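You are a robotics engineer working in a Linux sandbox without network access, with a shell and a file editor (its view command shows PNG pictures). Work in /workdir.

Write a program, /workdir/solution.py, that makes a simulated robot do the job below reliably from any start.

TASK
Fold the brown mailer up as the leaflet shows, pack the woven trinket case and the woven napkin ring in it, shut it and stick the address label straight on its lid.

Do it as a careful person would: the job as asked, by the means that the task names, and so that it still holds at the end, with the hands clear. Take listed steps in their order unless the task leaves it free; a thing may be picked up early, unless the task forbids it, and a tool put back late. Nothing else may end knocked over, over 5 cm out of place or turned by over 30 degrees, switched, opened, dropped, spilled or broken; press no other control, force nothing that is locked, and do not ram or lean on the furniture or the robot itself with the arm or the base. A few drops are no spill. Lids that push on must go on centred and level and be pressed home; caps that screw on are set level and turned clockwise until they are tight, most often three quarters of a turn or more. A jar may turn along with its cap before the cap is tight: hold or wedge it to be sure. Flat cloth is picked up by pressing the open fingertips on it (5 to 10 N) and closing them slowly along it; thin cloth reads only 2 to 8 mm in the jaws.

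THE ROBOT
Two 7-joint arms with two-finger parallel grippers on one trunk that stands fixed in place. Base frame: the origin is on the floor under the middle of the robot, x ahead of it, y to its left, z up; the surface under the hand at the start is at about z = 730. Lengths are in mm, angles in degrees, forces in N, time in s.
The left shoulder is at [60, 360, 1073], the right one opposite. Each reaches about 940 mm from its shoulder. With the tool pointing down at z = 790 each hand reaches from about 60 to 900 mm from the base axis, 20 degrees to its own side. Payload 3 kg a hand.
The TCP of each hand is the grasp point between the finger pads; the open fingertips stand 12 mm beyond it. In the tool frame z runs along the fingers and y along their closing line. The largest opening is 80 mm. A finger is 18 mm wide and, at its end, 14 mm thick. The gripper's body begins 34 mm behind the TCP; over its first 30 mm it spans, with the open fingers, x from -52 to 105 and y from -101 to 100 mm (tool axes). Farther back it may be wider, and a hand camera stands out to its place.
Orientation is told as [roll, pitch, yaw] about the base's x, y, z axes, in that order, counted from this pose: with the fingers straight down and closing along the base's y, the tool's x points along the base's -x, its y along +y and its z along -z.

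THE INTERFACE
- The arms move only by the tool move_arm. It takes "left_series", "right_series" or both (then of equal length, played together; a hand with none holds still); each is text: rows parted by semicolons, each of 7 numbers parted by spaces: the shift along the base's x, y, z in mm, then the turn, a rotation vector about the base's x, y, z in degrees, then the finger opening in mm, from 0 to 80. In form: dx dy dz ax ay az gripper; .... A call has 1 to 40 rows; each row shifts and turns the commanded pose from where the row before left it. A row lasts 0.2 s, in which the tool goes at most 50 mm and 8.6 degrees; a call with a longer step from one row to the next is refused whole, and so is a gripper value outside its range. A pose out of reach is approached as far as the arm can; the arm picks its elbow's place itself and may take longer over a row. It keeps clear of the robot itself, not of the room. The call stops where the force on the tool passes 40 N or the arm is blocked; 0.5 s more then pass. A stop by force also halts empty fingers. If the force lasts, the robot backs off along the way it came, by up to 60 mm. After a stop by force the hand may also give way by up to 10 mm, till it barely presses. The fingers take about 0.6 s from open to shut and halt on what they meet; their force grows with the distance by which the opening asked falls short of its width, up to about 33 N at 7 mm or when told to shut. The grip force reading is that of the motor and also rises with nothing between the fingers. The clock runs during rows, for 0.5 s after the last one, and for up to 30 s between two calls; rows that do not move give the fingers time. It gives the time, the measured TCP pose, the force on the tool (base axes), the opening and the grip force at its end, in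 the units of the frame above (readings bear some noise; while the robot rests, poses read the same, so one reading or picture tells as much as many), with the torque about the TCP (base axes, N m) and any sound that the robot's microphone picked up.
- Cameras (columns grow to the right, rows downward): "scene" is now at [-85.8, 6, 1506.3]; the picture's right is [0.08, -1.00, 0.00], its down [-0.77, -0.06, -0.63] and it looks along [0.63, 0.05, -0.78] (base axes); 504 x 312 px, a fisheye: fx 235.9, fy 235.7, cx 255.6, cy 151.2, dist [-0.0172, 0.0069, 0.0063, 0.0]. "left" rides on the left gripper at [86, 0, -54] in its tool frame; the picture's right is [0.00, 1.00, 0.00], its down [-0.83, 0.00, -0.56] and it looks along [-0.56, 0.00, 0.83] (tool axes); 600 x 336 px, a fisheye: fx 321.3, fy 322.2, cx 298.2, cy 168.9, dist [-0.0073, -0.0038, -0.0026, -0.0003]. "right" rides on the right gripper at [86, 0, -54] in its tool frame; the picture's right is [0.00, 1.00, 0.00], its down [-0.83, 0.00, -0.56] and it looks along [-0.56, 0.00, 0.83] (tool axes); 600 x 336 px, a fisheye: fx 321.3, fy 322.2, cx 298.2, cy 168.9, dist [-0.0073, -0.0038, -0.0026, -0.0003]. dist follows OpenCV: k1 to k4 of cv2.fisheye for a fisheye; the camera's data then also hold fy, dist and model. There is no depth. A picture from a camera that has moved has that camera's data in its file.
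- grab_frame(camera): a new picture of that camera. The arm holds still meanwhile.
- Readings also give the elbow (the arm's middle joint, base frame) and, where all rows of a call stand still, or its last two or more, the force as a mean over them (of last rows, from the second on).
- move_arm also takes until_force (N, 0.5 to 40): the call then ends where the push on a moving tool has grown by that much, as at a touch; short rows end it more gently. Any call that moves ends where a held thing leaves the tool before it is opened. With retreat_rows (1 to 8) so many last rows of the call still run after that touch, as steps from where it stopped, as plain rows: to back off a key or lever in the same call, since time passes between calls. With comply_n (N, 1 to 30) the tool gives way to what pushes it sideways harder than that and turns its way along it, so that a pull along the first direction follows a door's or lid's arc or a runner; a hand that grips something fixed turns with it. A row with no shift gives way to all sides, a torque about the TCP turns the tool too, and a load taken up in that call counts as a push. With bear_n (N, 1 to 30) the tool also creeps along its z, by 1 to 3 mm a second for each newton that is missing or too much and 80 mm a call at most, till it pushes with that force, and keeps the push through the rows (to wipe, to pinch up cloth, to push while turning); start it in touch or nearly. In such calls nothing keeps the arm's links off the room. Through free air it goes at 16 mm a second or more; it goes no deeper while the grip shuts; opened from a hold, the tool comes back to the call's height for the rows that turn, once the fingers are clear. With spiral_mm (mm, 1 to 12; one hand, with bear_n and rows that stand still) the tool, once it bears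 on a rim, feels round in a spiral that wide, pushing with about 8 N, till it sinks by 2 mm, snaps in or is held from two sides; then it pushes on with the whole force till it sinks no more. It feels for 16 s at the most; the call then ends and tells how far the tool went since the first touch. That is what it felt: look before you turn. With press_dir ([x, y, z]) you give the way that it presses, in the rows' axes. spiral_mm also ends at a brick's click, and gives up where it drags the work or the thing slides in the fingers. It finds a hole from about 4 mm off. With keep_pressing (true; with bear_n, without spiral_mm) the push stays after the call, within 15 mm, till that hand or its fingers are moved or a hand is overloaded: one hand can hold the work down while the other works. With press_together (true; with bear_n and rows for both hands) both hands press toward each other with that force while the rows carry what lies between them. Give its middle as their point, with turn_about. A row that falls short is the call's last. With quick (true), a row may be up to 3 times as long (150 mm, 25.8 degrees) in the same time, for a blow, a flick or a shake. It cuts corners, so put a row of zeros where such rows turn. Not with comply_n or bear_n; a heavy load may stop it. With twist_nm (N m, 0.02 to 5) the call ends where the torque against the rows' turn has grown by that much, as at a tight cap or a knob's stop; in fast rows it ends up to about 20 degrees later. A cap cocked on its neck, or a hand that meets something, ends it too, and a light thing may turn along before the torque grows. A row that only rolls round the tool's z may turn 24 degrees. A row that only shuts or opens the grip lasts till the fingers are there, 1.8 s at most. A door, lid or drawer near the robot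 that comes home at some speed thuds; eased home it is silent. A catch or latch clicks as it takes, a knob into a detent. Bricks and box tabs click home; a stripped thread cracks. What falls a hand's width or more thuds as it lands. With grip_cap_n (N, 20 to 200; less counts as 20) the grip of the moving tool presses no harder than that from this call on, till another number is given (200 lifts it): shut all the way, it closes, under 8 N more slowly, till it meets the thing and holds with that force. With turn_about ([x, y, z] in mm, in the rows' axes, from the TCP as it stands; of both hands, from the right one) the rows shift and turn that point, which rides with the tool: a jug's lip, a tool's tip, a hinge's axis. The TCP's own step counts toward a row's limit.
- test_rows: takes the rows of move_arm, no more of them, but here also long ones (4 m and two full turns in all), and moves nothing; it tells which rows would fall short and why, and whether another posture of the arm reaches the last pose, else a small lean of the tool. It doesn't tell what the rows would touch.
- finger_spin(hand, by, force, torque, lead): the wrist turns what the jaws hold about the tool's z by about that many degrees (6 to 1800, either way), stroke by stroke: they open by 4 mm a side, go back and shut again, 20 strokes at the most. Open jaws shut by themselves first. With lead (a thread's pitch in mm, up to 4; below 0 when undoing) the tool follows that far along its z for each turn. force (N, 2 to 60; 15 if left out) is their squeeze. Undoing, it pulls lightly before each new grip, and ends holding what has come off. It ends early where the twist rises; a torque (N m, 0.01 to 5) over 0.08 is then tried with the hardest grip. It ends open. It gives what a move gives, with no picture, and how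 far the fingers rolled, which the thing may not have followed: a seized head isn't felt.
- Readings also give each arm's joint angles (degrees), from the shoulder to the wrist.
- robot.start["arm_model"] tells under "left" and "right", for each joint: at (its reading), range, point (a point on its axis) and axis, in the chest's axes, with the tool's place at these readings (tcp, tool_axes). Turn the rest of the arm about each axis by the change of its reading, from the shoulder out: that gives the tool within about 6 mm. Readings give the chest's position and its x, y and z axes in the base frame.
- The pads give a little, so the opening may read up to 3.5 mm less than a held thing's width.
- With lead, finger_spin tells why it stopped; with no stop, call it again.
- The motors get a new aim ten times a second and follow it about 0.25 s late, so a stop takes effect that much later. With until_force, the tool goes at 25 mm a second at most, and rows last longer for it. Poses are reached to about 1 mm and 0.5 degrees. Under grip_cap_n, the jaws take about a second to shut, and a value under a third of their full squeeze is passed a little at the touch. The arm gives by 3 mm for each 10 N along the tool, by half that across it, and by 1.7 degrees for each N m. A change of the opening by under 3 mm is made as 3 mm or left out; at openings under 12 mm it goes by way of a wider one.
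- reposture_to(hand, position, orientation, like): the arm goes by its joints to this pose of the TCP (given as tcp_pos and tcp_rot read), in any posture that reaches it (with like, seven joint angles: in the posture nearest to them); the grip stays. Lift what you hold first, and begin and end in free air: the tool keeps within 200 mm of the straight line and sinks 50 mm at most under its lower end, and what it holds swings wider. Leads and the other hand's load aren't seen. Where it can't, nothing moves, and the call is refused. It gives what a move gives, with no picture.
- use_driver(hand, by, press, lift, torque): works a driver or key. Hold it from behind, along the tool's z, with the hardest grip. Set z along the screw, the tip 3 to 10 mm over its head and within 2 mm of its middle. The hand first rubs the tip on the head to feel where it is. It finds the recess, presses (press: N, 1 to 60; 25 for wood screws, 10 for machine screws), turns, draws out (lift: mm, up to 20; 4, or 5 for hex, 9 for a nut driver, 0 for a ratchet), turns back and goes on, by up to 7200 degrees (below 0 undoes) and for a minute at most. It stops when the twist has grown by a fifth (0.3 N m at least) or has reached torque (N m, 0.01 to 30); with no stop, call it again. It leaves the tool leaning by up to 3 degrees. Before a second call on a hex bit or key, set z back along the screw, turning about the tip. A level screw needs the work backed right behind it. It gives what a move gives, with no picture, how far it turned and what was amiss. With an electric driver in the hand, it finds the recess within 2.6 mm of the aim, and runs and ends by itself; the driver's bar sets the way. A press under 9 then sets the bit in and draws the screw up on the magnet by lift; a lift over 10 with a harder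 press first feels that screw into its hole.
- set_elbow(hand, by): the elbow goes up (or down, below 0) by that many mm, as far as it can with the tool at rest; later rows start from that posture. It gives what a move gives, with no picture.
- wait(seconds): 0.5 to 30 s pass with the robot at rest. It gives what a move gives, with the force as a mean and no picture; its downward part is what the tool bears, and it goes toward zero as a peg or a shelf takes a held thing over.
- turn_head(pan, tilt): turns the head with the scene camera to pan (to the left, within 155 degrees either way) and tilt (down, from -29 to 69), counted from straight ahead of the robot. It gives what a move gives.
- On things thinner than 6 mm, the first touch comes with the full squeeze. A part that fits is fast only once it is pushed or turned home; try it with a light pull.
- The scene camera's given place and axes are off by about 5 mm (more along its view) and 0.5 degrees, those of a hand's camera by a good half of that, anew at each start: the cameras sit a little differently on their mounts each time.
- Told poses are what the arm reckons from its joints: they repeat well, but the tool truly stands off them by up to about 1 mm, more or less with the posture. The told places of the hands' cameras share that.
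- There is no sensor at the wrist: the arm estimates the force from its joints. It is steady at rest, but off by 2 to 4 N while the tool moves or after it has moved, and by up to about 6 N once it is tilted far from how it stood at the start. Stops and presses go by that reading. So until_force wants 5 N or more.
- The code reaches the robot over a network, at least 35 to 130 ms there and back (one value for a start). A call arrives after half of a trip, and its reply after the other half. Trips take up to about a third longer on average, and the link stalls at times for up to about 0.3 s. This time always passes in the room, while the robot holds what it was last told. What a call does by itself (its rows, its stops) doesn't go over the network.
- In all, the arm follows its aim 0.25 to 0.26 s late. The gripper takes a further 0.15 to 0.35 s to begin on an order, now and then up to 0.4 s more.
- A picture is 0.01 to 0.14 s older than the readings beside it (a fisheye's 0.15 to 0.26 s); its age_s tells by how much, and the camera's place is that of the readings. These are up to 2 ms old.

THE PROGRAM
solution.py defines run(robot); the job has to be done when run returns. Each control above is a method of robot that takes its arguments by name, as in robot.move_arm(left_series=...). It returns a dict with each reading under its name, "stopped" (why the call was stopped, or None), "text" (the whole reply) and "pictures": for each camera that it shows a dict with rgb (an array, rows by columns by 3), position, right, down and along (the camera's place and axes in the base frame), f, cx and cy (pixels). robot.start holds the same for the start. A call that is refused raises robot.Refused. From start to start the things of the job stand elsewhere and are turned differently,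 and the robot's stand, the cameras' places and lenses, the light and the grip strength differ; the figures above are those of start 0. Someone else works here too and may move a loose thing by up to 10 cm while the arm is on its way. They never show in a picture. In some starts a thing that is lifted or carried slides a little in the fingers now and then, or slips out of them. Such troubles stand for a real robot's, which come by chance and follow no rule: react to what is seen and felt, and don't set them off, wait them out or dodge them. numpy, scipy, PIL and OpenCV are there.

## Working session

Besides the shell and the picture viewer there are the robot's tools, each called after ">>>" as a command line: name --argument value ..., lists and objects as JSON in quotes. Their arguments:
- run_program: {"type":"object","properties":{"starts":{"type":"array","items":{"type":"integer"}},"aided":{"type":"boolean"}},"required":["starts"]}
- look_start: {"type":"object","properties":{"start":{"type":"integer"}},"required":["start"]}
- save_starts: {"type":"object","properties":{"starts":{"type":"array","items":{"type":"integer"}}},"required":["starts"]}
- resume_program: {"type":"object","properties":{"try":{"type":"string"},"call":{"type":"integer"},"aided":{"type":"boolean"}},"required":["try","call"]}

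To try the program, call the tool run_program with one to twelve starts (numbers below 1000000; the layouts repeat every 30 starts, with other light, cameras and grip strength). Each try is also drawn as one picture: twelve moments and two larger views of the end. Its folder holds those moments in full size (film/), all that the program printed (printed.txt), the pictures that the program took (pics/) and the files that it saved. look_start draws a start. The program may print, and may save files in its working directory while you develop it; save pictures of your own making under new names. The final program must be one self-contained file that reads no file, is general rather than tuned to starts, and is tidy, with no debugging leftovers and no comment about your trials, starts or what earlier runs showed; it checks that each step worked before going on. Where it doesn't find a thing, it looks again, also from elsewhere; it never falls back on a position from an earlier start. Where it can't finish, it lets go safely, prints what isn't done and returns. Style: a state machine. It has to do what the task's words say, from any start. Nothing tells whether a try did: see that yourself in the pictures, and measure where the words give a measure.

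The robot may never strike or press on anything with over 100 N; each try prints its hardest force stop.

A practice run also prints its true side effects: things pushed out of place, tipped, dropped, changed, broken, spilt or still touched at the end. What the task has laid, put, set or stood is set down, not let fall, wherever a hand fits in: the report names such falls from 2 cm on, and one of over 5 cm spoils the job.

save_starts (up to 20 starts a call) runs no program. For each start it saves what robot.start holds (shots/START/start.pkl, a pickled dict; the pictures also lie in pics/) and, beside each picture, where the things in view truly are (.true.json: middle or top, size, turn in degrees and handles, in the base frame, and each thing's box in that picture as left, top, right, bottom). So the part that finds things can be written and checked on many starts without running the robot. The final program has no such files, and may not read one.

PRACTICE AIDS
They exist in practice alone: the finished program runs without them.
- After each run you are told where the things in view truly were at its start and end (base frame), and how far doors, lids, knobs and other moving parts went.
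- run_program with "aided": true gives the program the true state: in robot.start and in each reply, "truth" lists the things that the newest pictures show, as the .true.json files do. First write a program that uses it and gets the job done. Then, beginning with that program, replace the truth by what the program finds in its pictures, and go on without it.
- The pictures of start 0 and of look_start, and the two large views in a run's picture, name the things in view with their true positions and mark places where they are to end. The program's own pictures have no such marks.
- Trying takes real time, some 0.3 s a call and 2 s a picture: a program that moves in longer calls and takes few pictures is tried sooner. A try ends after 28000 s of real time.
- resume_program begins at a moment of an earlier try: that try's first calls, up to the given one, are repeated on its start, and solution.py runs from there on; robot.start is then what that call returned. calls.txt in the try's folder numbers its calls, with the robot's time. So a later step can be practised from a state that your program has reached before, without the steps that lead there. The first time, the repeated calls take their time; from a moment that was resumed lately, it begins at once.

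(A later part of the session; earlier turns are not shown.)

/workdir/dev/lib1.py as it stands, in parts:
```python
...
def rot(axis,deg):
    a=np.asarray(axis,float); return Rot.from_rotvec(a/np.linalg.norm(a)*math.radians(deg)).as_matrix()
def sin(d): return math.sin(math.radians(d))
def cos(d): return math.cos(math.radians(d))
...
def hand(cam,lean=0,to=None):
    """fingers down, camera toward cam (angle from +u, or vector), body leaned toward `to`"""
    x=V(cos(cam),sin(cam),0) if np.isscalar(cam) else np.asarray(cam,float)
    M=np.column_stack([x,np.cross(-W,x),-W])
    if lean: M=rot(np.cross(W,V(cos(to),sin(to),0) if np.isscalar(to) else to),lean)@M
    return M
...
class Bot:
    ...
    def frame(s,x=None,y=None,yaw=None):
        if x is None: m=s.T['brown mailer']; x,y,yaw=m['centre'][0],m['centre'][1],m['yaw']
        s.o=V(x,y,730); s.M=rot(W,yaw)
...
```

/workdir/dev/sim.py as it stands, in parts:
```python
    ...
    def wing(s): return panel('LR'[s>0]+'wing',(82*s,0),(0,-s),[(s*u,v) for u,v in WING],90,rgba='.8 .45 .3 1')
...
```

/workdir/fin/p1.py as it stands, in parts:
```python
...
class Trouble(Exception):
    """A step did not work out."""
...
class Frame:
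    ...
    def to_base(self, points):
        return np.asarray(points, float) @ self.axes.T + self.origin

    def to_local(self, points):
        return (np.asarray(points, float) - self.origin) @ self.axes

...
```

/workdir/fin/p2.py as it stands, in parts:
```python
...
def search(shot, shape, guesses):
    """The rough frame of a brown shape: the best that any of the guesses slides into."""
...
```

View /workdir/pics/a.png

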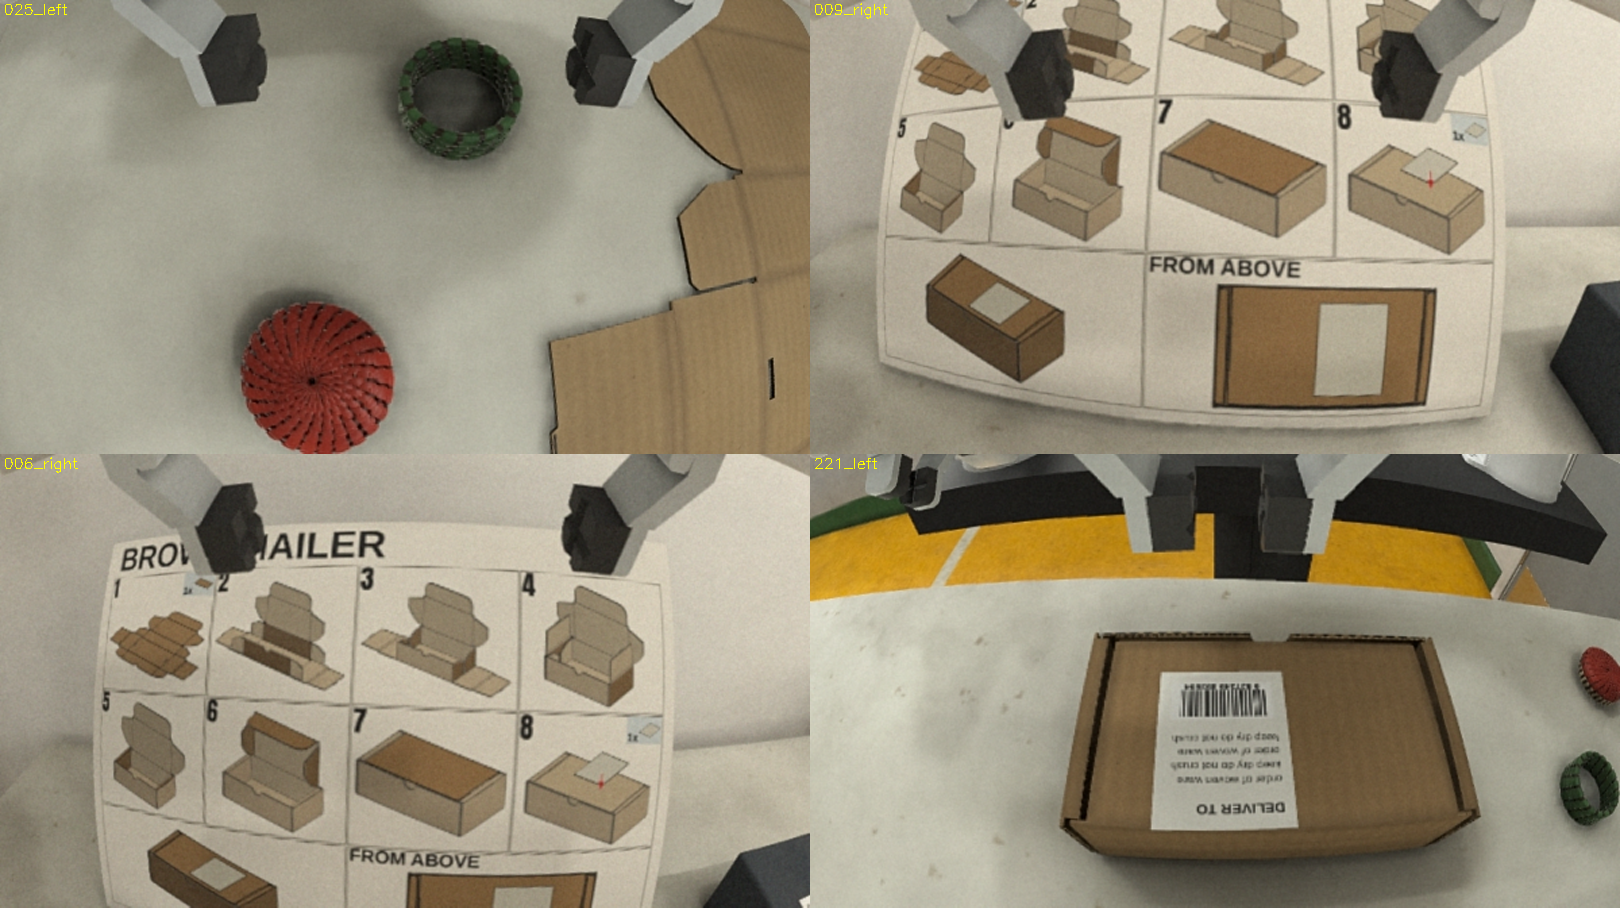

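```bash
cd /workdir; cat runs/*/log.txt runs/*/printed.txt 2>/dev/null | grep -oE "(stopped in row|[a-z]+ hand out of reach|heard:|the arm would|would fall short|every )[^]]*" | sed -E 's/[0-9]+(\.[0-9]+)?/N/g' | sort | uniq -c | sort -rn | cut -c1-330 | head -30; sed -n 1,40p dev/e53.py | cut -c1-220; cat runs/059_start4/log.txt | cut -c1-200 | head -70
```

```text
     23 stopped in row N (left hand): the force on the tool passed its limit at N N (the readings are from after the stop); the commanded pose is now the measured one'
     15 stopped in row N (right hand): the force on the tool passed its limit at N N (the readings are from after the stop); the commanded pose is now the measured one'
     14 every row is in reach', 'every row is in reach'
      8 right hand out of reach, approached as far as the arm can: row N (row N: joint N at its end (N is at the shoulder); short by N mm and N degrees)', 'stops so far: N, the hardest at N N'
      6 left hand out of reach, approached as far as the arm can: row N (row N: joint N at its end (N is at the shoulder); short by N mm and N degrees)'
      5 would fall short: row N (row N: the arm would meet the other arm; short by N mm and N degrees; no clear posture reaches the last pose from here)', 'left hand would fall short': 'row N (row N: the arm would meet the other arm; short by N mm and N degrees; no clear posture reaches the last pose from here)', 'pictures': {}}
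      5 stopped in row N (right hand): the held thing left the tool; the commanded pose is now the measured one'
      5 stopped in row N (left hand): the held thing left the tool; the commanded pose is now the measured one'
      4 would fall short: row N (row N: the arm would meet the other arm; short by N mm and N degrees; no clear posture reaches the last pose from here; it does with the tool turned by [N, -N, N
      3 would fall short': 'row N (row N: the arm would meet the other arm; short by N mm and N degrees; no clear posture reaches the last pose from here; it does with the tool turned by [N, -N, N
      3 stopped in row N (right hand): the force on the tool changed by as much as was asked; the commanded pose now lies on the row's line, as far along as the tool got"
      3 stopped in row N (ri [(N, N, N), (N, N, N), (N, N, N)
      3 right hand out of reach, approached as far as the arm can: row N (row N: the arm would meet the other arm; short by N mm and N degrees)'
      3 right hand out of reach, approached as far as the arm can: row N (row N: joint N at its end (N is at the shoulder); short by N mm and N degrees)'
      3 heard: click'
      3 every row is in reach', 'every row is in reach': '', 'pictures': {}}
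      2 would fall short: row N (row N: the arm would meet the other arm; short by N mm and N degrees; no clear posture reaches the last pose from here; it does with the tool turned by [-N, -N, N
      2 would fall short': 'row N (row N: the arm would meet the other arm; short by N mm and N degrees; no clear posture reaches the last pose from here; it does with the tool turned by [-N, -N, N
      2 stopped in row N (r [(N, N, N), (N, N, N), (N, N, N)
      2 right hand out of reach, approached as far as the arm can: row N (row N: joint N at its end (N is at the shoulder); short by N mm and N degrees)
      2 left hand out of reach, approached as far as the arm can: row N (row N: the arm would meet the other arm; short by N mm and N degrees)'
      2 left hand out of reach, approached as far as the arm can: row N (row N: joint N, N at its end (N is at the shoulder); short by N mm and N degrees)'
      2 every row is in reach'
      1 would fall short: row N, N (row N: the arm would meet the robot's body; short by N mm and N degrees; no clear posture reaches the last pose from here)", 'right hand would fall short': "row N, N (row N: the arm would meet the robot's body; short by N mm and N degrees; no clear posture reaches the last pose from here)", 't
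      1 would fall short: row N (row N: the arm would meet the other arm; short by N mm and N degrees; no clear posture reaches the last pose from here; it does with the tool turned by [N, N, N
      1 would fall short: row N (row N: the arm would meet the other arm; short by N mm and N degrees; no clear posture reaches the last pose from here; it does with the tool turned by [-N, N, -N
      1 would fall short: row N (row N: the arm would meet the other arm; short by N mm and N degrees; no clear posture reaches the last pose from here; it does with the tool turned by [-N, -N, -N
      1 would fall short': 'row N (row N: the arm would meet the other arm; short by N mm and N degrees; no clear posture reaches the last pose from here; it does with the tool turned by [N, N, N
      1 would fall short': 'row N (row N: the arm would meet the other arm; short by N mm and N degrees; no clear posture reaches the last pose from here; it does with the tool turned by [-N, N, -N
      1 would fall short': 'row N (row N: the arm would meet the other arm; short by N mm and N degrees; no clear posture reaches the last pose from here; it does with the tool turned by [-N, -N, -N
LAB=[(4, 387, -434, -101), (23, 435, -253, -105), (8, 450, -346, -80), (14, 461, -329, -73), (10, 467, -346, -70), (3, 477, -337, -108), (22, 494, -205, -109), (21, 499, -373, -90), (28, 503, -355, -90), (29, 506, -271, 
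def main(b):
    b.frame(0,0,-90)
    b.mv([(V(-300,450,250),hand(180))],[(V(300,500,250),hand(0))]); b.J()
    for x in(295,310,330,360,400,480,550):
        for y in(-70,0,70,140):
            b.frame(x,y,-90); res=[]
            for roll in(18,10):
                u=-68
                G=lambda lean:hand(180,lean,180); Mr=lambda rho,lean=10:rot(U,rho)@G(lean)
                MH=hand(72,26,50); ph=V(40,101,2.8)
                def push(phi,r):
                    lean=np.interp(phi,[20,75],[-8,8]); return at(HB+V(u,0,0)+dirn(phi)*r,Mr(roll,lean),V(0,-40,12.3)+G(lean).T@W*14)
                grip=lambda phi,rho,r=130:at(HB+V(u,0,0)+dirn(phi)*103+dirn(90-rho)*(r-103),Mr(rho))
                wl=[at((u,-120,120),Mr(roll,-8),g=80),push(0,170),push(0,158),push(20,158),push(40,158),push(60,158),push(75,158),grip(90,0)]
                wr=[at(ph+V(100,0,150),hand(0),g=0),at(ph,MH,low(MH))]
                res.append(b.test(wl,wr))
                if res[-1]=='ok': break
            print(x,y,res)
    b.frame(0,0,-90); b.mv([(V(-400,450,250),hand(180))]); 
    for n,x,y,yaw in LAB[:18]:
        b.frame(x,y,yaw); res=[]
        for lam in(48,40):
          for cam in(0,):
            M=rot(U,lam)@hand(cam); P=lambda v,z,g=None:at((0,v,z),M,g=g)
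            w=[P(-50,150,40),P(-55,95),P(-26,77),P(-5,125)]
            pth=b.path(R,w,3000,60); p,N=b.p[R],b.R[R]; r=[]
            for q,K,g in pth: r.append(' '.join('%.3f'%x for x in [*(q-p),*Rot.from_matrix(K@N.T).as_rotvec(degrees=True),g])); p,N=q,K
            res.append(b.r.test_rows(right_series='; '.join(r))['text'].replace('right hand would fall short: ','').replace(' (1 is at the shoulder)','')[:200])
        print(n,x,y,yaw,res)
   J [ 14 -19  -6 154  -3  45 -80] [ 14 -10  -6 145  -2  46 -81] elb [  38  374 1399] [  86 -362 1399]
295 -70 ["left: row 2, 3 (row 2: meets the robot's body; short by 34.0 mm and 0.0 degrees; another posture of the arm re", "left: row 2, 3 (row 2: meets the robot's body; short by 32.0 mm and 0.0 degr
295 0 ["left: row 2, 3 (row 2: meets the robot's body; short by 34.0 mm and 0.0 degrees; another posture of the arm re", "left: row 2, 3 (row 2: meets the robot's body; short by 32.0 mm and 0.0 degree
295 70 ['left: row 1, 2, 3 (row 1: joint 2, 4 at its end; short by 140.0 mm and 8.0 degrees; another posture of the arm', 'left: row 1, 2, 3 (row 1: joint 2, 4 at its end; short by 74.0 mm and 3.0 deg
295 140 ["left: row 1, 2, 3, 4, 5, 6, 7, 8 (row 1: meets the robot's body; short by 178.0 mm and 11.0 degrees; another p", 'left: row 1, 2, 3, 4, 5, 6 (row 1: joint 2, 4 at its end; short by 143.0 mm 
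310 -70 ["left: row 2 (row 2: meets the robot's body; short by 4.0 mm and 0.0 degrees; another posture of the arm reache", 'ok']
310 0 ["left: row 2 (row 2: meets the robot's body; short by 4.0 mm and 0.0 degrees; another posture of the arm reache", 'ok']
310 70 ['left: row 1, 2 (row 1: joint 2, 4 at its end; short by 118.0 mm and 7.0 degrees; another posture of the arm re', 'ok']
310 140 ['left: row 1, 2, 3, 4, 5, 6 (row 1: joint 2, 4 at its end; short by 149.0 mm and 9.0 degrees; another posture o', 'left: row 1, 2, 3, 4, 5 (row 1: joint 2, 4 at its end; short by 129.0 mm and
330 -70 ['ok']
330 0 ['ok']
330 70 ['left: row 1 (row 1: joint 2, 4 at its end; short by 68.0 mm and 4.0 degrees; another posture of the arm reache', 'ok']
330 140 ['left: row 1, 2, 3, 4, 5 (row 1: joint 2, 4 at its end; short by 129.0 mm and 8.0 degrees; another posture of t', 'left: row 1, 2, 3 (row 1: joint 2, 4 at its end; short by 106.0 mm and 5.0 d
360 -70 ['ok']
360 0 ['ok']
360 70 ['ok']
360 140 ['left: row 1, 2 (row 1: joint 2, 4 at its end; short by 99.0 mm and 8.0 degrees; another posture of the arm rea', 'left: row 1, 2 (row 1: joint 2, 4 at its end; short by 72.0 mm and 4.0 degre
400 -70 ['ok']
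400 0 ['ok']
400 70 ['ok']
400 140 ['left: row 1, 2 (row 1: joint 4 at its end; short by 51.0 mm and 5.0 degrees; another posture of the arm reache', 'ok']
480 -70 ['ok']
480 0 ['ok']
480 70 ['ok']
480 140 ['ok']
550 -70 ['ok']
550 0 ['ok']
550 70 ['ok']
550 140 ['ok']
4 387 -434 -101 ["row 1, 2, 3, 4 (row 1: the arm would meet the robot's body; short by 44.0 mm and 9.0 degrees; no clear posture reaches the last pose from here; it does with the tool turned by [-10.0
23 435 -253 -105 ['every row is in reach', 'every row is in reach']
8 450 -346 -80 ['row 1, 2 (row 1: joint 4, 7 at its end; short by 6.0 mm and 2.0 degrees; another posture of the arm reaches the last pose)', 'every row is in reach']
14 461 -329 -73 ['row 2 (row 2: joint 4, 7 at its end; short by 37.0 mm and 1.0 degrees; another posture of the arm reaches the last pose)', 'every row is in reach']
10 467 -346 -70 ["row 1, 2 (row 1: the arm would meet the robot's body; short by 4.0 mm and 1.0 degrees; another posture of the arm reaches the last pose)", 'every row is in reach']
3 477 -337 -108 ['every row is in reach', 'every row is in reach']
22 494 -205 -109 ['every row is in reach', 'every row is in reach']
21 499 -373 -90 ['every row is in reach', 'every row is in reach']
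28 503 -355 -90 ['every row is in reach', 'every row is in reach']
29 506 -271 -108 ['every row is in reach', 'every row is in reach']
26 521 -448 -103 ['every row is in reach', 'every row is in reach']
11 522 -323 -113 ['every row is in reach', 'every row is in reach']
9 523 -302 -75 ['every row is in reach', 'every row is in reach']
2 525 -267 -61 ['every row is in reach', 'every row is in reach']
17 529 -264 -105 ['every row is in reach', 'every row is in reach']
1 531 -378 -63 ['every row is in reach', 'every row is in reach']
25 534 -292 -71 ['every row is in reach', 'every row is in reach']
18 561 -226 -121 ['every row is in reach', 'every row is in reach']
```

```bash
cd /workdir/fin; cat > p3.py <<'E'

# ---------------------------------------------------------------- moving

TIP = 12.3                  # the fingertips lie this far beyond the TCP
TOOL_DOWN = np.diag([-1.0, 1.0, -1.0])
HIGH = 240.0                # the TCP passes over everything at this height

Pose = namedtuple("Pose", "at axes gap", defaults=(None, None, None))   # None keeps what was
Leg = namedtuple("Leg", "poses step turn", defaults=(45, 8))            # mm and degrees a row
STILL = Pose()


def upright(camera=0, lean=0, toward=0):
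    """Tool axes with the fingers down; camera and toward (of the lean) are angles from u."""
    x = vec(cos(camera), sin(camera), 0)
    return rot((-sin(toward), cos(toward), 0), lean) @ np.column_stack([x, np.cross(x, W), -W])


def pose(point, axes, gap=None, part=(0, 0, TIP)):
    """The pose that brings a part of the hand (in tool axes) to a point."""
    return Pose(vec(*point) - axes @ vec(*part), axes, gap)


def shifted(start, *shift):
    return start._replace(at=start.at + shift)


def sided(side, right):
    """A pose of the right hand as it is, or its mirror image for the left hand."""
    flip = vec(side, 1, 1)
    return Pose(None if right.at is None else right.at * flip,
                None if right.axes is None else right.axes * flip[:, None] * (1, side, 1),
                right.gap)


def placed(frame, local):
    """A pose within a frame, told in the base frame."""
    return Pose(None if local.at is None else frame.to_base(local.at),
                None if local.axes is None else frame.axes @ local.axes, local.gap)


def gaps_early(poses):
    """The fingers follow late, so each pose asks for the next one's opening."""
    return [this._replace(gap=after.gap) for this, after in zip(poses, poses[1:] + poses[-1:])]


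def dwell(seconds):
    return Leg([STILL] * round(seconds / 0.2))


def turn_between(axes, other):
    return Rotation.from_matrix(other @ axes.T).as_rotvec(degrees=True)


def in_rows(start, leg):
    """The poses of a leg, filled in so that no step from one to the next is too long."""
    rows = []
    for goal in leg.poses:
        goal = Pose(*(old if new is None else new for old, new in zip(start, goal)))
        shift, turn = goal.at - start.at, turn_between(start.axes, goal.axes)
        steps = max(np.linalg.norm(shift) / leg.step, np.linalg.norm(turn) / leg.turn)
        count = max(1, math.ceil(steps - 1e-6))
        for share in np.arange(1, count + 1) / count:
            turned = Rotation.from_rotvec(turn * share, degrees=True).as_matrix()
            rows.append(Pose(start.at + shift * share, turned @ start.axes, goal.gap))
        start = goal
    return rows


def as_text(start, rows):
    steps = [(*(row.at - before.at), *turn_between(before.axes, row.axes), row.gap)
             for before, row in zip([start] + rows, rows)]
    return "; ".join(" ".join(f"{value:.3f}" for value in step) for step in steps)


class Arms:
    """Moves the hands through poses that are told in self.frame."""

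    def __init__(self, robot):
        self.robot = robot
        self.readings = dict(robot.start)
        self.frame = ROOM
        self.clicks = 0
        self.rest_joints = {}
        self.aim = {side: Pose(gap=80) for side in HAND}
        self.resync(*HAND)

    def call(self, control, **arguments):
        try:
            reply = getattr(self.robot, control)(**arguments)
        except self.robot.Refused as refusal:
            raise Trouble(f"{control} was refused: {refusal}") from refusal
        self.readings.update(reply)
        self.clicks += len(re.findall("heard:.*click", reply["text"]))
        return reply

    def reading(self, side, name):
        return np.array(self.readings[f"{HAND[side]}_{name}"], float)

    def gap(self, side):
        return float(self.reading(side, "finger_gap"))

    def measured(self, side):
        turn = Rotation.from_euler("xyz", self.reading(side, "tcp_rot"), degrees=True)
        return Pose(self.reading(side, "tcp_pos"), turn.as_matrix() @ TOOL_DOWN, self.gap(side))

    def resync(self, *sides):
        """Take the measured poses for the commanded ones."""
        for side in sides:
            self.aim[side] = self.measured(side)._replace(gap=self.aim[side].gap)

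    def aimed(self, side):
        at, axes, gap = self.aim[side]
        return Pose(self.frame.to_local(at), self.frame.axes.T @ axes, gap)

    def point(self, side, part=(0, 0, TIP)):
        """Where a part of the hand is measured to be."""
        at, axes, _ = self.measured(side)
        return self.frame.to_local(at + axes @ part)

    def _rows(self, side, leg):
        poses = [placed(self.frame, local) for local in leg.poses]
        return in_rows(self.aim[side], leg._replace(poses=poses))

    def move(self, legs, **options):
        """Play a leg for each side given, together. Tells whether a touch ended it."""
        paths = {side: self._rows(side, leg) for side, leg in legs.items()}
        while any(paths.values()):
            count = min(40, max(map(len, paths.values())))
            series = {}
            for side, path in paths.items():
                path += [(path or [self.aim[side]])[-1]] * (count - len(path))
                series[f"{HAND[side]}_series"] = as_text(self.aim[side], path[:count])
                self.aim[side] = path[count - 1]
            reply = self.call("move_arm", **series, **options)
            stopped = reply["stopped"] or ""
            missed = re.search(r"out of reach.*short by ([\d.]+) mm and ([\d.]+)", reply["text"])
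            if stopped or missed:
                self.resync(*paths)
            if "as was asked" in stopped:
                return True
            if "left the tool" in stopped:
                count = int(re.search(r"stopped in row (\d+)", reply["text"]).group(1)) - 1
            elif stopped or (missed and max(map(float, missed.groups())) > 4):
                raise Trouble(stopped or missed.group(0))
            paths = {side: in_rows(self.aim[side], Leg(path[count:], 49, 8.5))
                     for side, path in paths.items()}
        return False

    def go(self, side, *poses, step=45, **options):
        return self.move({side: Leg(poses, step)}, **options)

    def shift(self, side, *shift, step=45):
        self.go(side, shifted(self.aimed(side), *shift), step=step)

    def play(self, side, legs, **options):
        """Play the legs of a motion that is written for the right hand."""
        for leg in legs:
            poses = [sided(side, right) for right in leg.poses]
            self.move({side: leg._replace(poses=poses)}, **options)

    def bear(self, side, force, seconds, **options):
        """Press along the fingers. Leave the press by let_up."""
        self.move({side: dwell(seconds)}, bear_n=force, **options)
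        self.resync(side)

    def let_up(self, side, *shift):
        self.shift(side, *shift, step=8)
        self.resync(side)

    def reaches(self, side, poses):
        rows = self._rows(side, Leg(poses, 3000, 60))
        reply = self.call("test_rows", **{f"{HAND[side]}_series": as_text(self.aim[side], rows)})
        return "fall short" not in reply["text"]

    def route(self, side, goal, height=HIGH):
        """Poses up to a height, across and down. The wrist turns by way of its middle."""
        start = self.aimed(side)
        height = max(height, goal.at[2])
        first = vec(*start.at[:2], max(height, start.at[2]))
        last = vec(*goal.at[:2], height)
        middle = self.frame.axes.T @ ROOM.axes @ sided(side, Pose(axes=upright())).axes
        turns = [turn_between(middle, axes) for axes in (start.axes, goal.axes)]
        across = [Pose(first + (last - first) * share,
                       Rotation.from_rotvec(turns[0] + (turns[1] - turns[0]) * share,
                                            degrees=True).as_matrix() @ middle, goal.gap)
                  for share in (0.5, 1)]
        return [Pose(first), *across, goal]

    def travel(self, goals, height=HIGH):
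        self.move({side: Leg(self.route(side, goal, height)) for side, goal in goals.items()})

    def rest(self, *sides):
        """Take hands out of the way, with the arms in their usual posture."""
        frame, self.frame = self.frame, ROOM
        try:
            self.travel({side: sided(side, Pose(vec(440, 450, 290), upright(), 80))
                         for side in sides})
        finally:
            self.frame = frame
        for side in sides:
            joints = self.reading(side, "joint angles")
            usual = self.rest_joints.setdefault(side, joints)
            if abs(joints - usual).max() > 40:
                self.call("reposture_to", hand=HAND[side], like=usual.tolist(),
                          position=self.reading(side, "tcp_pos").tolist(),
                          orientation=self.reading(side, "tcp_rot").tolist())
                self.resync(side)
E
cat > p4.py <<'E'

# ---------------------------------------------------------------- motions
# Written for the right hand in the mailer's frame; the left hand plays their mirror images.

LIFT_U = 68.0               # where along its length the front wall is lifted
LIFT_REACH = 160.4          # from the back hinge to the front edge
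PIN_AXES = upright(72, 26, 50)
TUCK_HINGE = vec(10, LID_V, 158)
WING_AXES = rot(W, 3) @ upright(0, 58)
LABEL_SPOT = vec(25, 3.7)
ASIDE = pose((260, 20, 190), upright(0, 15))


def nook_pose(frame, corner, side, slack, height):
    """Shut fingertips in an inner corner of the blank, told in the room's frame."""
    axes = sided(side, Pose(axes=upright())).axes
    turned = frame.axes.T @ ROOM.axes @ axes
    half_size = 9 * abs(turned[:, 0]) + 14 * abs(turned[:, 1])
    point = frame.to_base(vec(*corner, 0) * (NOOK + half_size + slack) + height * W)
    return pose(ROOM.to_local(point), axes, 0)


def pin_pose(height):
    """A corner of the shut fingertips over the back wall, to pin it to the table."""
    return pose((40, 101, CARD + height), PIN_AXES, 0, (9, 0, TIP))


def raised(angle):
    return vec(0, -cos(angle), sin(angle))


def lift_pose(angle, reach, roll):
    """The near finger against the front edge while the floor swings about the back hinge."""
    axes = upright(0, np.interp(angle, (20, 75), (-8, 8)))
    edge = BACK_HINGE + LIFT_U * U + reach * raised(angle)
    return pose(edge, rot(U, roll) @ axes, 80, vec(0, 40, TIP) + 14 * axes[2])


def swing_pose(angle, roll, depth=27, gap=0):
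    """The front wall in the jaws, with the floor at an angle and the wall at roll from plumb."""
    hinge = BACK_HINGE + LIFT_U * U + 103 * raised(angle)
    return pose(hinge + depth * raised(90 - roll), rot(U, roll) @ upright(0, 10), gap)


def stand_floor_up(roll):
    angles = (0, 2, 4, 6, 9, 12, 16, 20, *range(25, 76, 5))
    return [Leg([lift_pose(angle, 158 if angle <= 30 else 159, roll) for angle in angles]),
            Leg([swing_pose(90, 0, gap=80)], 10, 5),
            Leg([Pose(gap=0)])]


def crease_walls():
    """Bend the back crease well over, then lower the floor with the front wall kept plumb."""
    return [Leg([swing_pose(angle, 90 - angle, 26) for angle in (*range(95, 136, 5), 139, 143)]),
            dwell(6),
            Leg([*(swing_pose(angle, 90 - angle) for angle in range(140, 94, -5)),
                 swing_pose(90, 0, 29), swing_pose(82, 8, 30), swing_pose(77, 13),
                 *(swing_pose(angle, angle / 5.5, 25.5) for angle in range(70, -1, -5))])]


def hold_pose(u, w, gap=None):
    """The jaws astride the front wall, which they tip slightly outward."""
    roll = rot(U, 4)
    return Pose(FRONT_HINGE + roll @ (u, 0, w - 1.4), roll @ upright(0, 10), gap)


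def take_front_wall(depth, gap):
    return [Leg([hold_pose(130, 120, gap), hold_pose(80, 95)]),
            Leg([hold_pose(70, depth)], 20),
            Leg([Pose(gap=0)])]


def fold_back_ear():
    """Sweep the ear in with the far finger, then push it well past square and hold it."""
    def sweep(angle, radius=33):
        axes = upright(np.interp(angle, (0, 50, 100), (0, -28, -45)), 36,
                       np.interp(angle, (25, 100), (0, -20)))
        point = (90 + radius * cos(angle), 57.7 - radius * sin(angle), 27)
        return pose(point, axes, 36, (0, -25, TIP))

    def poke(u, v, w=27):
        return pose((u, v, w), upright(-80, 12, -50), 0)

    start = sweep(-30, 42)
    return [Leg([shifted(start, 60, 0, 90), shifted(start, 45, 0, 10)]),
            Leg([start, sweep(-15, 36), *map(sweep, range(0, 91, 15)), sweep(100)], 10),
            Leg([sweep(70), sweep(40), shifted(sweep(40), 45, 0, 10), poke(165, 20, 32)]),
            Leg([poke(140, 20), poke(105, 18)], 12),
            Leg([poke(88, 22), poke(80, 28), poke(75, 34), poke(73, 39)], 6),
            dwell(6),
            Leg([poke(85, 24), poke(105, 18), poke(150, 18), poke(160, 0, 70)], 20)]


def fold_front_ear():
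    def finger(u, v, w=26):
        return pose((u, v, w), upright(0, 20), 80, (0, -47, TIP))

    def sweep(angle):
        return finger(90 + 32 * cos(angle), -51.5 + 32 * sin(angle))

    return [Leg([finger(150, -85, 110), finger(124, -82)]),
            Leg([*map(sweep, range(-40, 121, 20)), sweep(127), sweep(134)], 10),
            dwell(5),
            Leg([sweep(100), sweep(80), sweep(60), finger(135, -25, 30)], 15),
            Leg([finger(160, -25, 110)])]


def straighten_back_wall():
    """With the jaws astride the tuck flap, swing the back wall and lid past plumb."""
    def astride(angle, radius, u=50):
        point = BACK_HINGE + (u, radius * cos(angle), radius * sin(angle))
        return pose(point, rot(U, (angle - 90) * 0.6) @ upright(), 76)

    return [Leg([astride(80, 200, 190), astride(72, 235, 150), astride(68, 235)]),
            Leg([astride(68, 174)], 25),
            Leg([astride(angle, 174) for angle in (80, 90, 98, 105)]),
            Leg([astride(85, 174), astride(82, 235), astride(82, 235, 190)])]


def wedge_pose(u, w):
    """The upper edge of the shut fingertips, in line with the side flap."""
    return pose((u, -15, w), upright(0, 25), 0, (-9, 0, TIP))


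def raise_flap():
    arc = ((10, 104), (20, 100), (35, 97), (50, 95), (65, 95), (78, 95), (86, 95))
    return [Leg([wedge_pose(SIDE_HINGE + r * cos(a), 1.4 + r * sin(a)) for a, r in arc], 10),
            Leg([wedge_pose(170, 105), wedge_pose(220, 120)])]


def roll_flap_over():
    """Stand the outer wall up and roll the inner wall over the ears, with the inner finger."""
    def finger(u, w, gap=50):
        return pose((u, -10, w), upright(-90), gap, (0, gap / 2, TIP))

    return [Leg([finger(235, 110), finger(230, 50), finger(205, 50)]),
            Leg([finger(180, 55), finger(160, 70), finger(138, 86), finger(115, 95)], 10),
            Leg([finger(95, 98), finger(75, 92)], 8),
            Leg([finger(60, 80, 70), finger(52, 64, 70)], 8),
            Leg([finger(49, 50, 70), finger(50, 35, 66)], 5),
            Leg([finger(56, 26, 56), finger(66, 22, 38)], 5),
            Leg([finger(76, 20, 22)], 5)]


def clamp_pose(w, gap, u=89.9):
    """The jaws astride a double side wall."""
    return pose((u, -10, w), upright(-90), gap)


def wing_pose(gap, u=58, v=55, w=95):
    """The far finger behind the upright lid, the near one before its wing."""
    return pose((u, v - max(gap, 6) / 2, w), WING_AXES, gap)


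def fold_wing():
    def sweep(angle, radius=34):
        point = (82 + radius * cos(angle), LID_V - radius * sin(angle),
                 np.interp(angle, (30, 100), (106, 100)))
        return pose(point, WING_AXES, 40, (0, 27, TIP))

    start = sweep(-32, 40)
    return [Leg([shifted(start, 70, 0, 60)._replace(axes=upright(0, 30)),
                 shifted(start, 50, 0, 10), start]),
            Leg([*map(sweep, range(-15, 106, 15)), sweep(118)], 10),
            Leg([wing_pose(0)] * 5)]


def leave_wing():
    return [Leg([wing_pose(15, v=58), wing_pose(25, v=62), wing_pose(32, v=62),
                 wing_pose(32, 62, 60), wing_pose(32, 75, 60, 99), wing_pose(32, 110, 60, 105),
                 wing_pose(32, 150, 60, 135)], 15)]


def square_wing():
    """Pull a wing that was long held shut back to square."""
    def hook(u, v, w=108):
        return pose((u, v, w), upright(-45, 45, -45), 50, (0, 25, TIP))

    return [Leg([hook(125, -21, 130), hook(85, -18)]),
            Leg([hook(62, -12), hook(57, 3.5), hook(58, 13.5)], 12),
            Leg([hook(69, 13.5)], 4),
            Leg([hook(67, 1.5), hook(80, -16, 115), hook(160, -26, 150)], 20)]


def lid_pose(angle, roll, gap, depth=0):
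    """The far finger on the back of the lid, which is swung forward by angle."""
    point = vec(TUCK_HINGE[0], LID_V, LID_W - depth) + rot(U, angle) @ (0, 1.4, 68.7)
    return pose(point, rot(U, roll) @ upright(), gap, (0, -gap / 2, TIP))


def fold_tuck():
    """Sweep the tuck flap forward and end with it and the lid wedged between the fingers."""
    def finger(angle, radius, roll=0, gap=44, thickness=14):
        point = TUCK_HINGE + rot(U, angle) @ (0, 1.4, radius)
        return pose(point, rot(U, roll) @ upright(), gap, (0, gap / 2 + thickness, TIP))

    start = finger(-25, 44)
    wedging = ((90, 28, 0, 44), (93, 28, -7, 44), (96, 28, -14, 44), (99, 28, -21, 44),
               (102, 27, -28, 41), (105, 27, -35, 38), (107, 27, -40, 38))
    return [Leg([pose((190, 70, 200), upright(0, 15), 44), shifted(start, 120, 0, 20),
                 shifted(start, 0, 0, 10), start]),
            Leg([finger(angle, 42) for angle in (-10, 0, 10, 20, 30, 45, 60, 75, 90)], 8),
            Leg(gaps_early([finger(*values, 0) for values in wedging])
                + [lid_pose(0, -41, 37)] * 2)]


def lower_lid():
    """Swing the lid down till the tuck flap is inside the front wall, let it go and press."""
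    def wedged(angles):
        return [lid_pose(angle, angle - 39, 33) for angle in angles]

    opening = ((29, 33), (25, 36), (22, 39), (18, 42), (14, 46), (10, 50), (6, 54), (3, 58),
               (0, 62), (0, 62))
    return [Leg(gaps_early([lid_pose(0, -41, 37), lid_pose(2, -38, 35), *wedged(range(4, 31, 3))])),
            Leg(wedged((*range(33, 55, 3), *range(56, 69, 2)))),
            Leg(gaps_early([lid_pose(68 + 0.8 * i, *values) for i, values in enumerate(opening)])),
            Leg([lid_pose(angle, 0, 62, 1) for angle in range(76, 91, 2)]),
            Leg([lid_pose(90, 0, 62, 6)], 2)]


def peel_label(roll, swing):
    """In the label's frame: take its free end by its faces and draw it up off the feeder."""
    def tips(v, w, gap=0):
        return pose((0, v, w), rot(U, roll) @ upright(0, swing), gap)

    return [Leg([tips(-50, 150, 40), tips(-50, 95, 40)]),
            Leg([tips(-32, 80, 40), tips(-22, 77, 40)], 10),
            Leg([tips(-22, 77)]),
            Leg([tips(-22, 82), tips(-20, 92), tips(-14, 108)], 4),
            Leg([tips(-5, 125), tips(0, 160)], 8)]


def label_pose(height, swing, chord=60):
    """The label's held end at a height over the lid while its far end touches down."""
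    v = LABEL_SPOT[1] + 33 - math.sqrt(chord ** 2 - height ** 2)
    return pose((LABEL_SPOT[0], v, 58 + height), rot(U, 48) @ upright(0, swing), 0)


def lay_label(swing):
    bending = ((40, 60), (33, 59.8), (26, 59.5), (19, 59), (13, 58.4))
    return [Leg([shifted(label_pose(40, swing), 0, 0, 20)]),
            Leg([shifted(label_pose(42, swing), 0, 0, 2)], 8),
            Leg([label_pose(height, swing, chord) for height, chord in bending], 4)]


def release_label(swing):
    """Open only the upper finger, then draw the lower one out from under the glue."""
    held = label_pose(13, swing, 58.4)
    opening = [Pose(held.at - held.axes[:, 1] * gap / 2, gap=12) for gap in (2, 6, 10, 12, 12)]
    return [Leg(opening),
            Leg([shifted(opening[-1], 0, -6, 1), shifted(opening[-1], 0, -12, 2)], 2),
            Leg([shifted(opening[-1], 0, -30, 4)], 3),
            Leg([shifted(opening[-1], 0, -40, 30), shifted(opening[-1], 170, -10, 110)], 30)]


def presser_pose(v, w):
    """The left hand's fingertips over the label's far end."""
    return pose((LABEL_SPOT[0], v, w), upright(90, 22, 90), 16, (9, 0, TIP))


def dab_label():
    """For the left hand: press the label on, spot by spot, from its far end to its near one."""
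    return [pose((LABEL_SPOT[0], LABEL_SPOT[1] + v, w), upright(90), 18)
            for v in (28, 9, -10, -29) for w in (68, 62, 56, 56, 56, 62, 68)]
E
```

```text
(no output)
```

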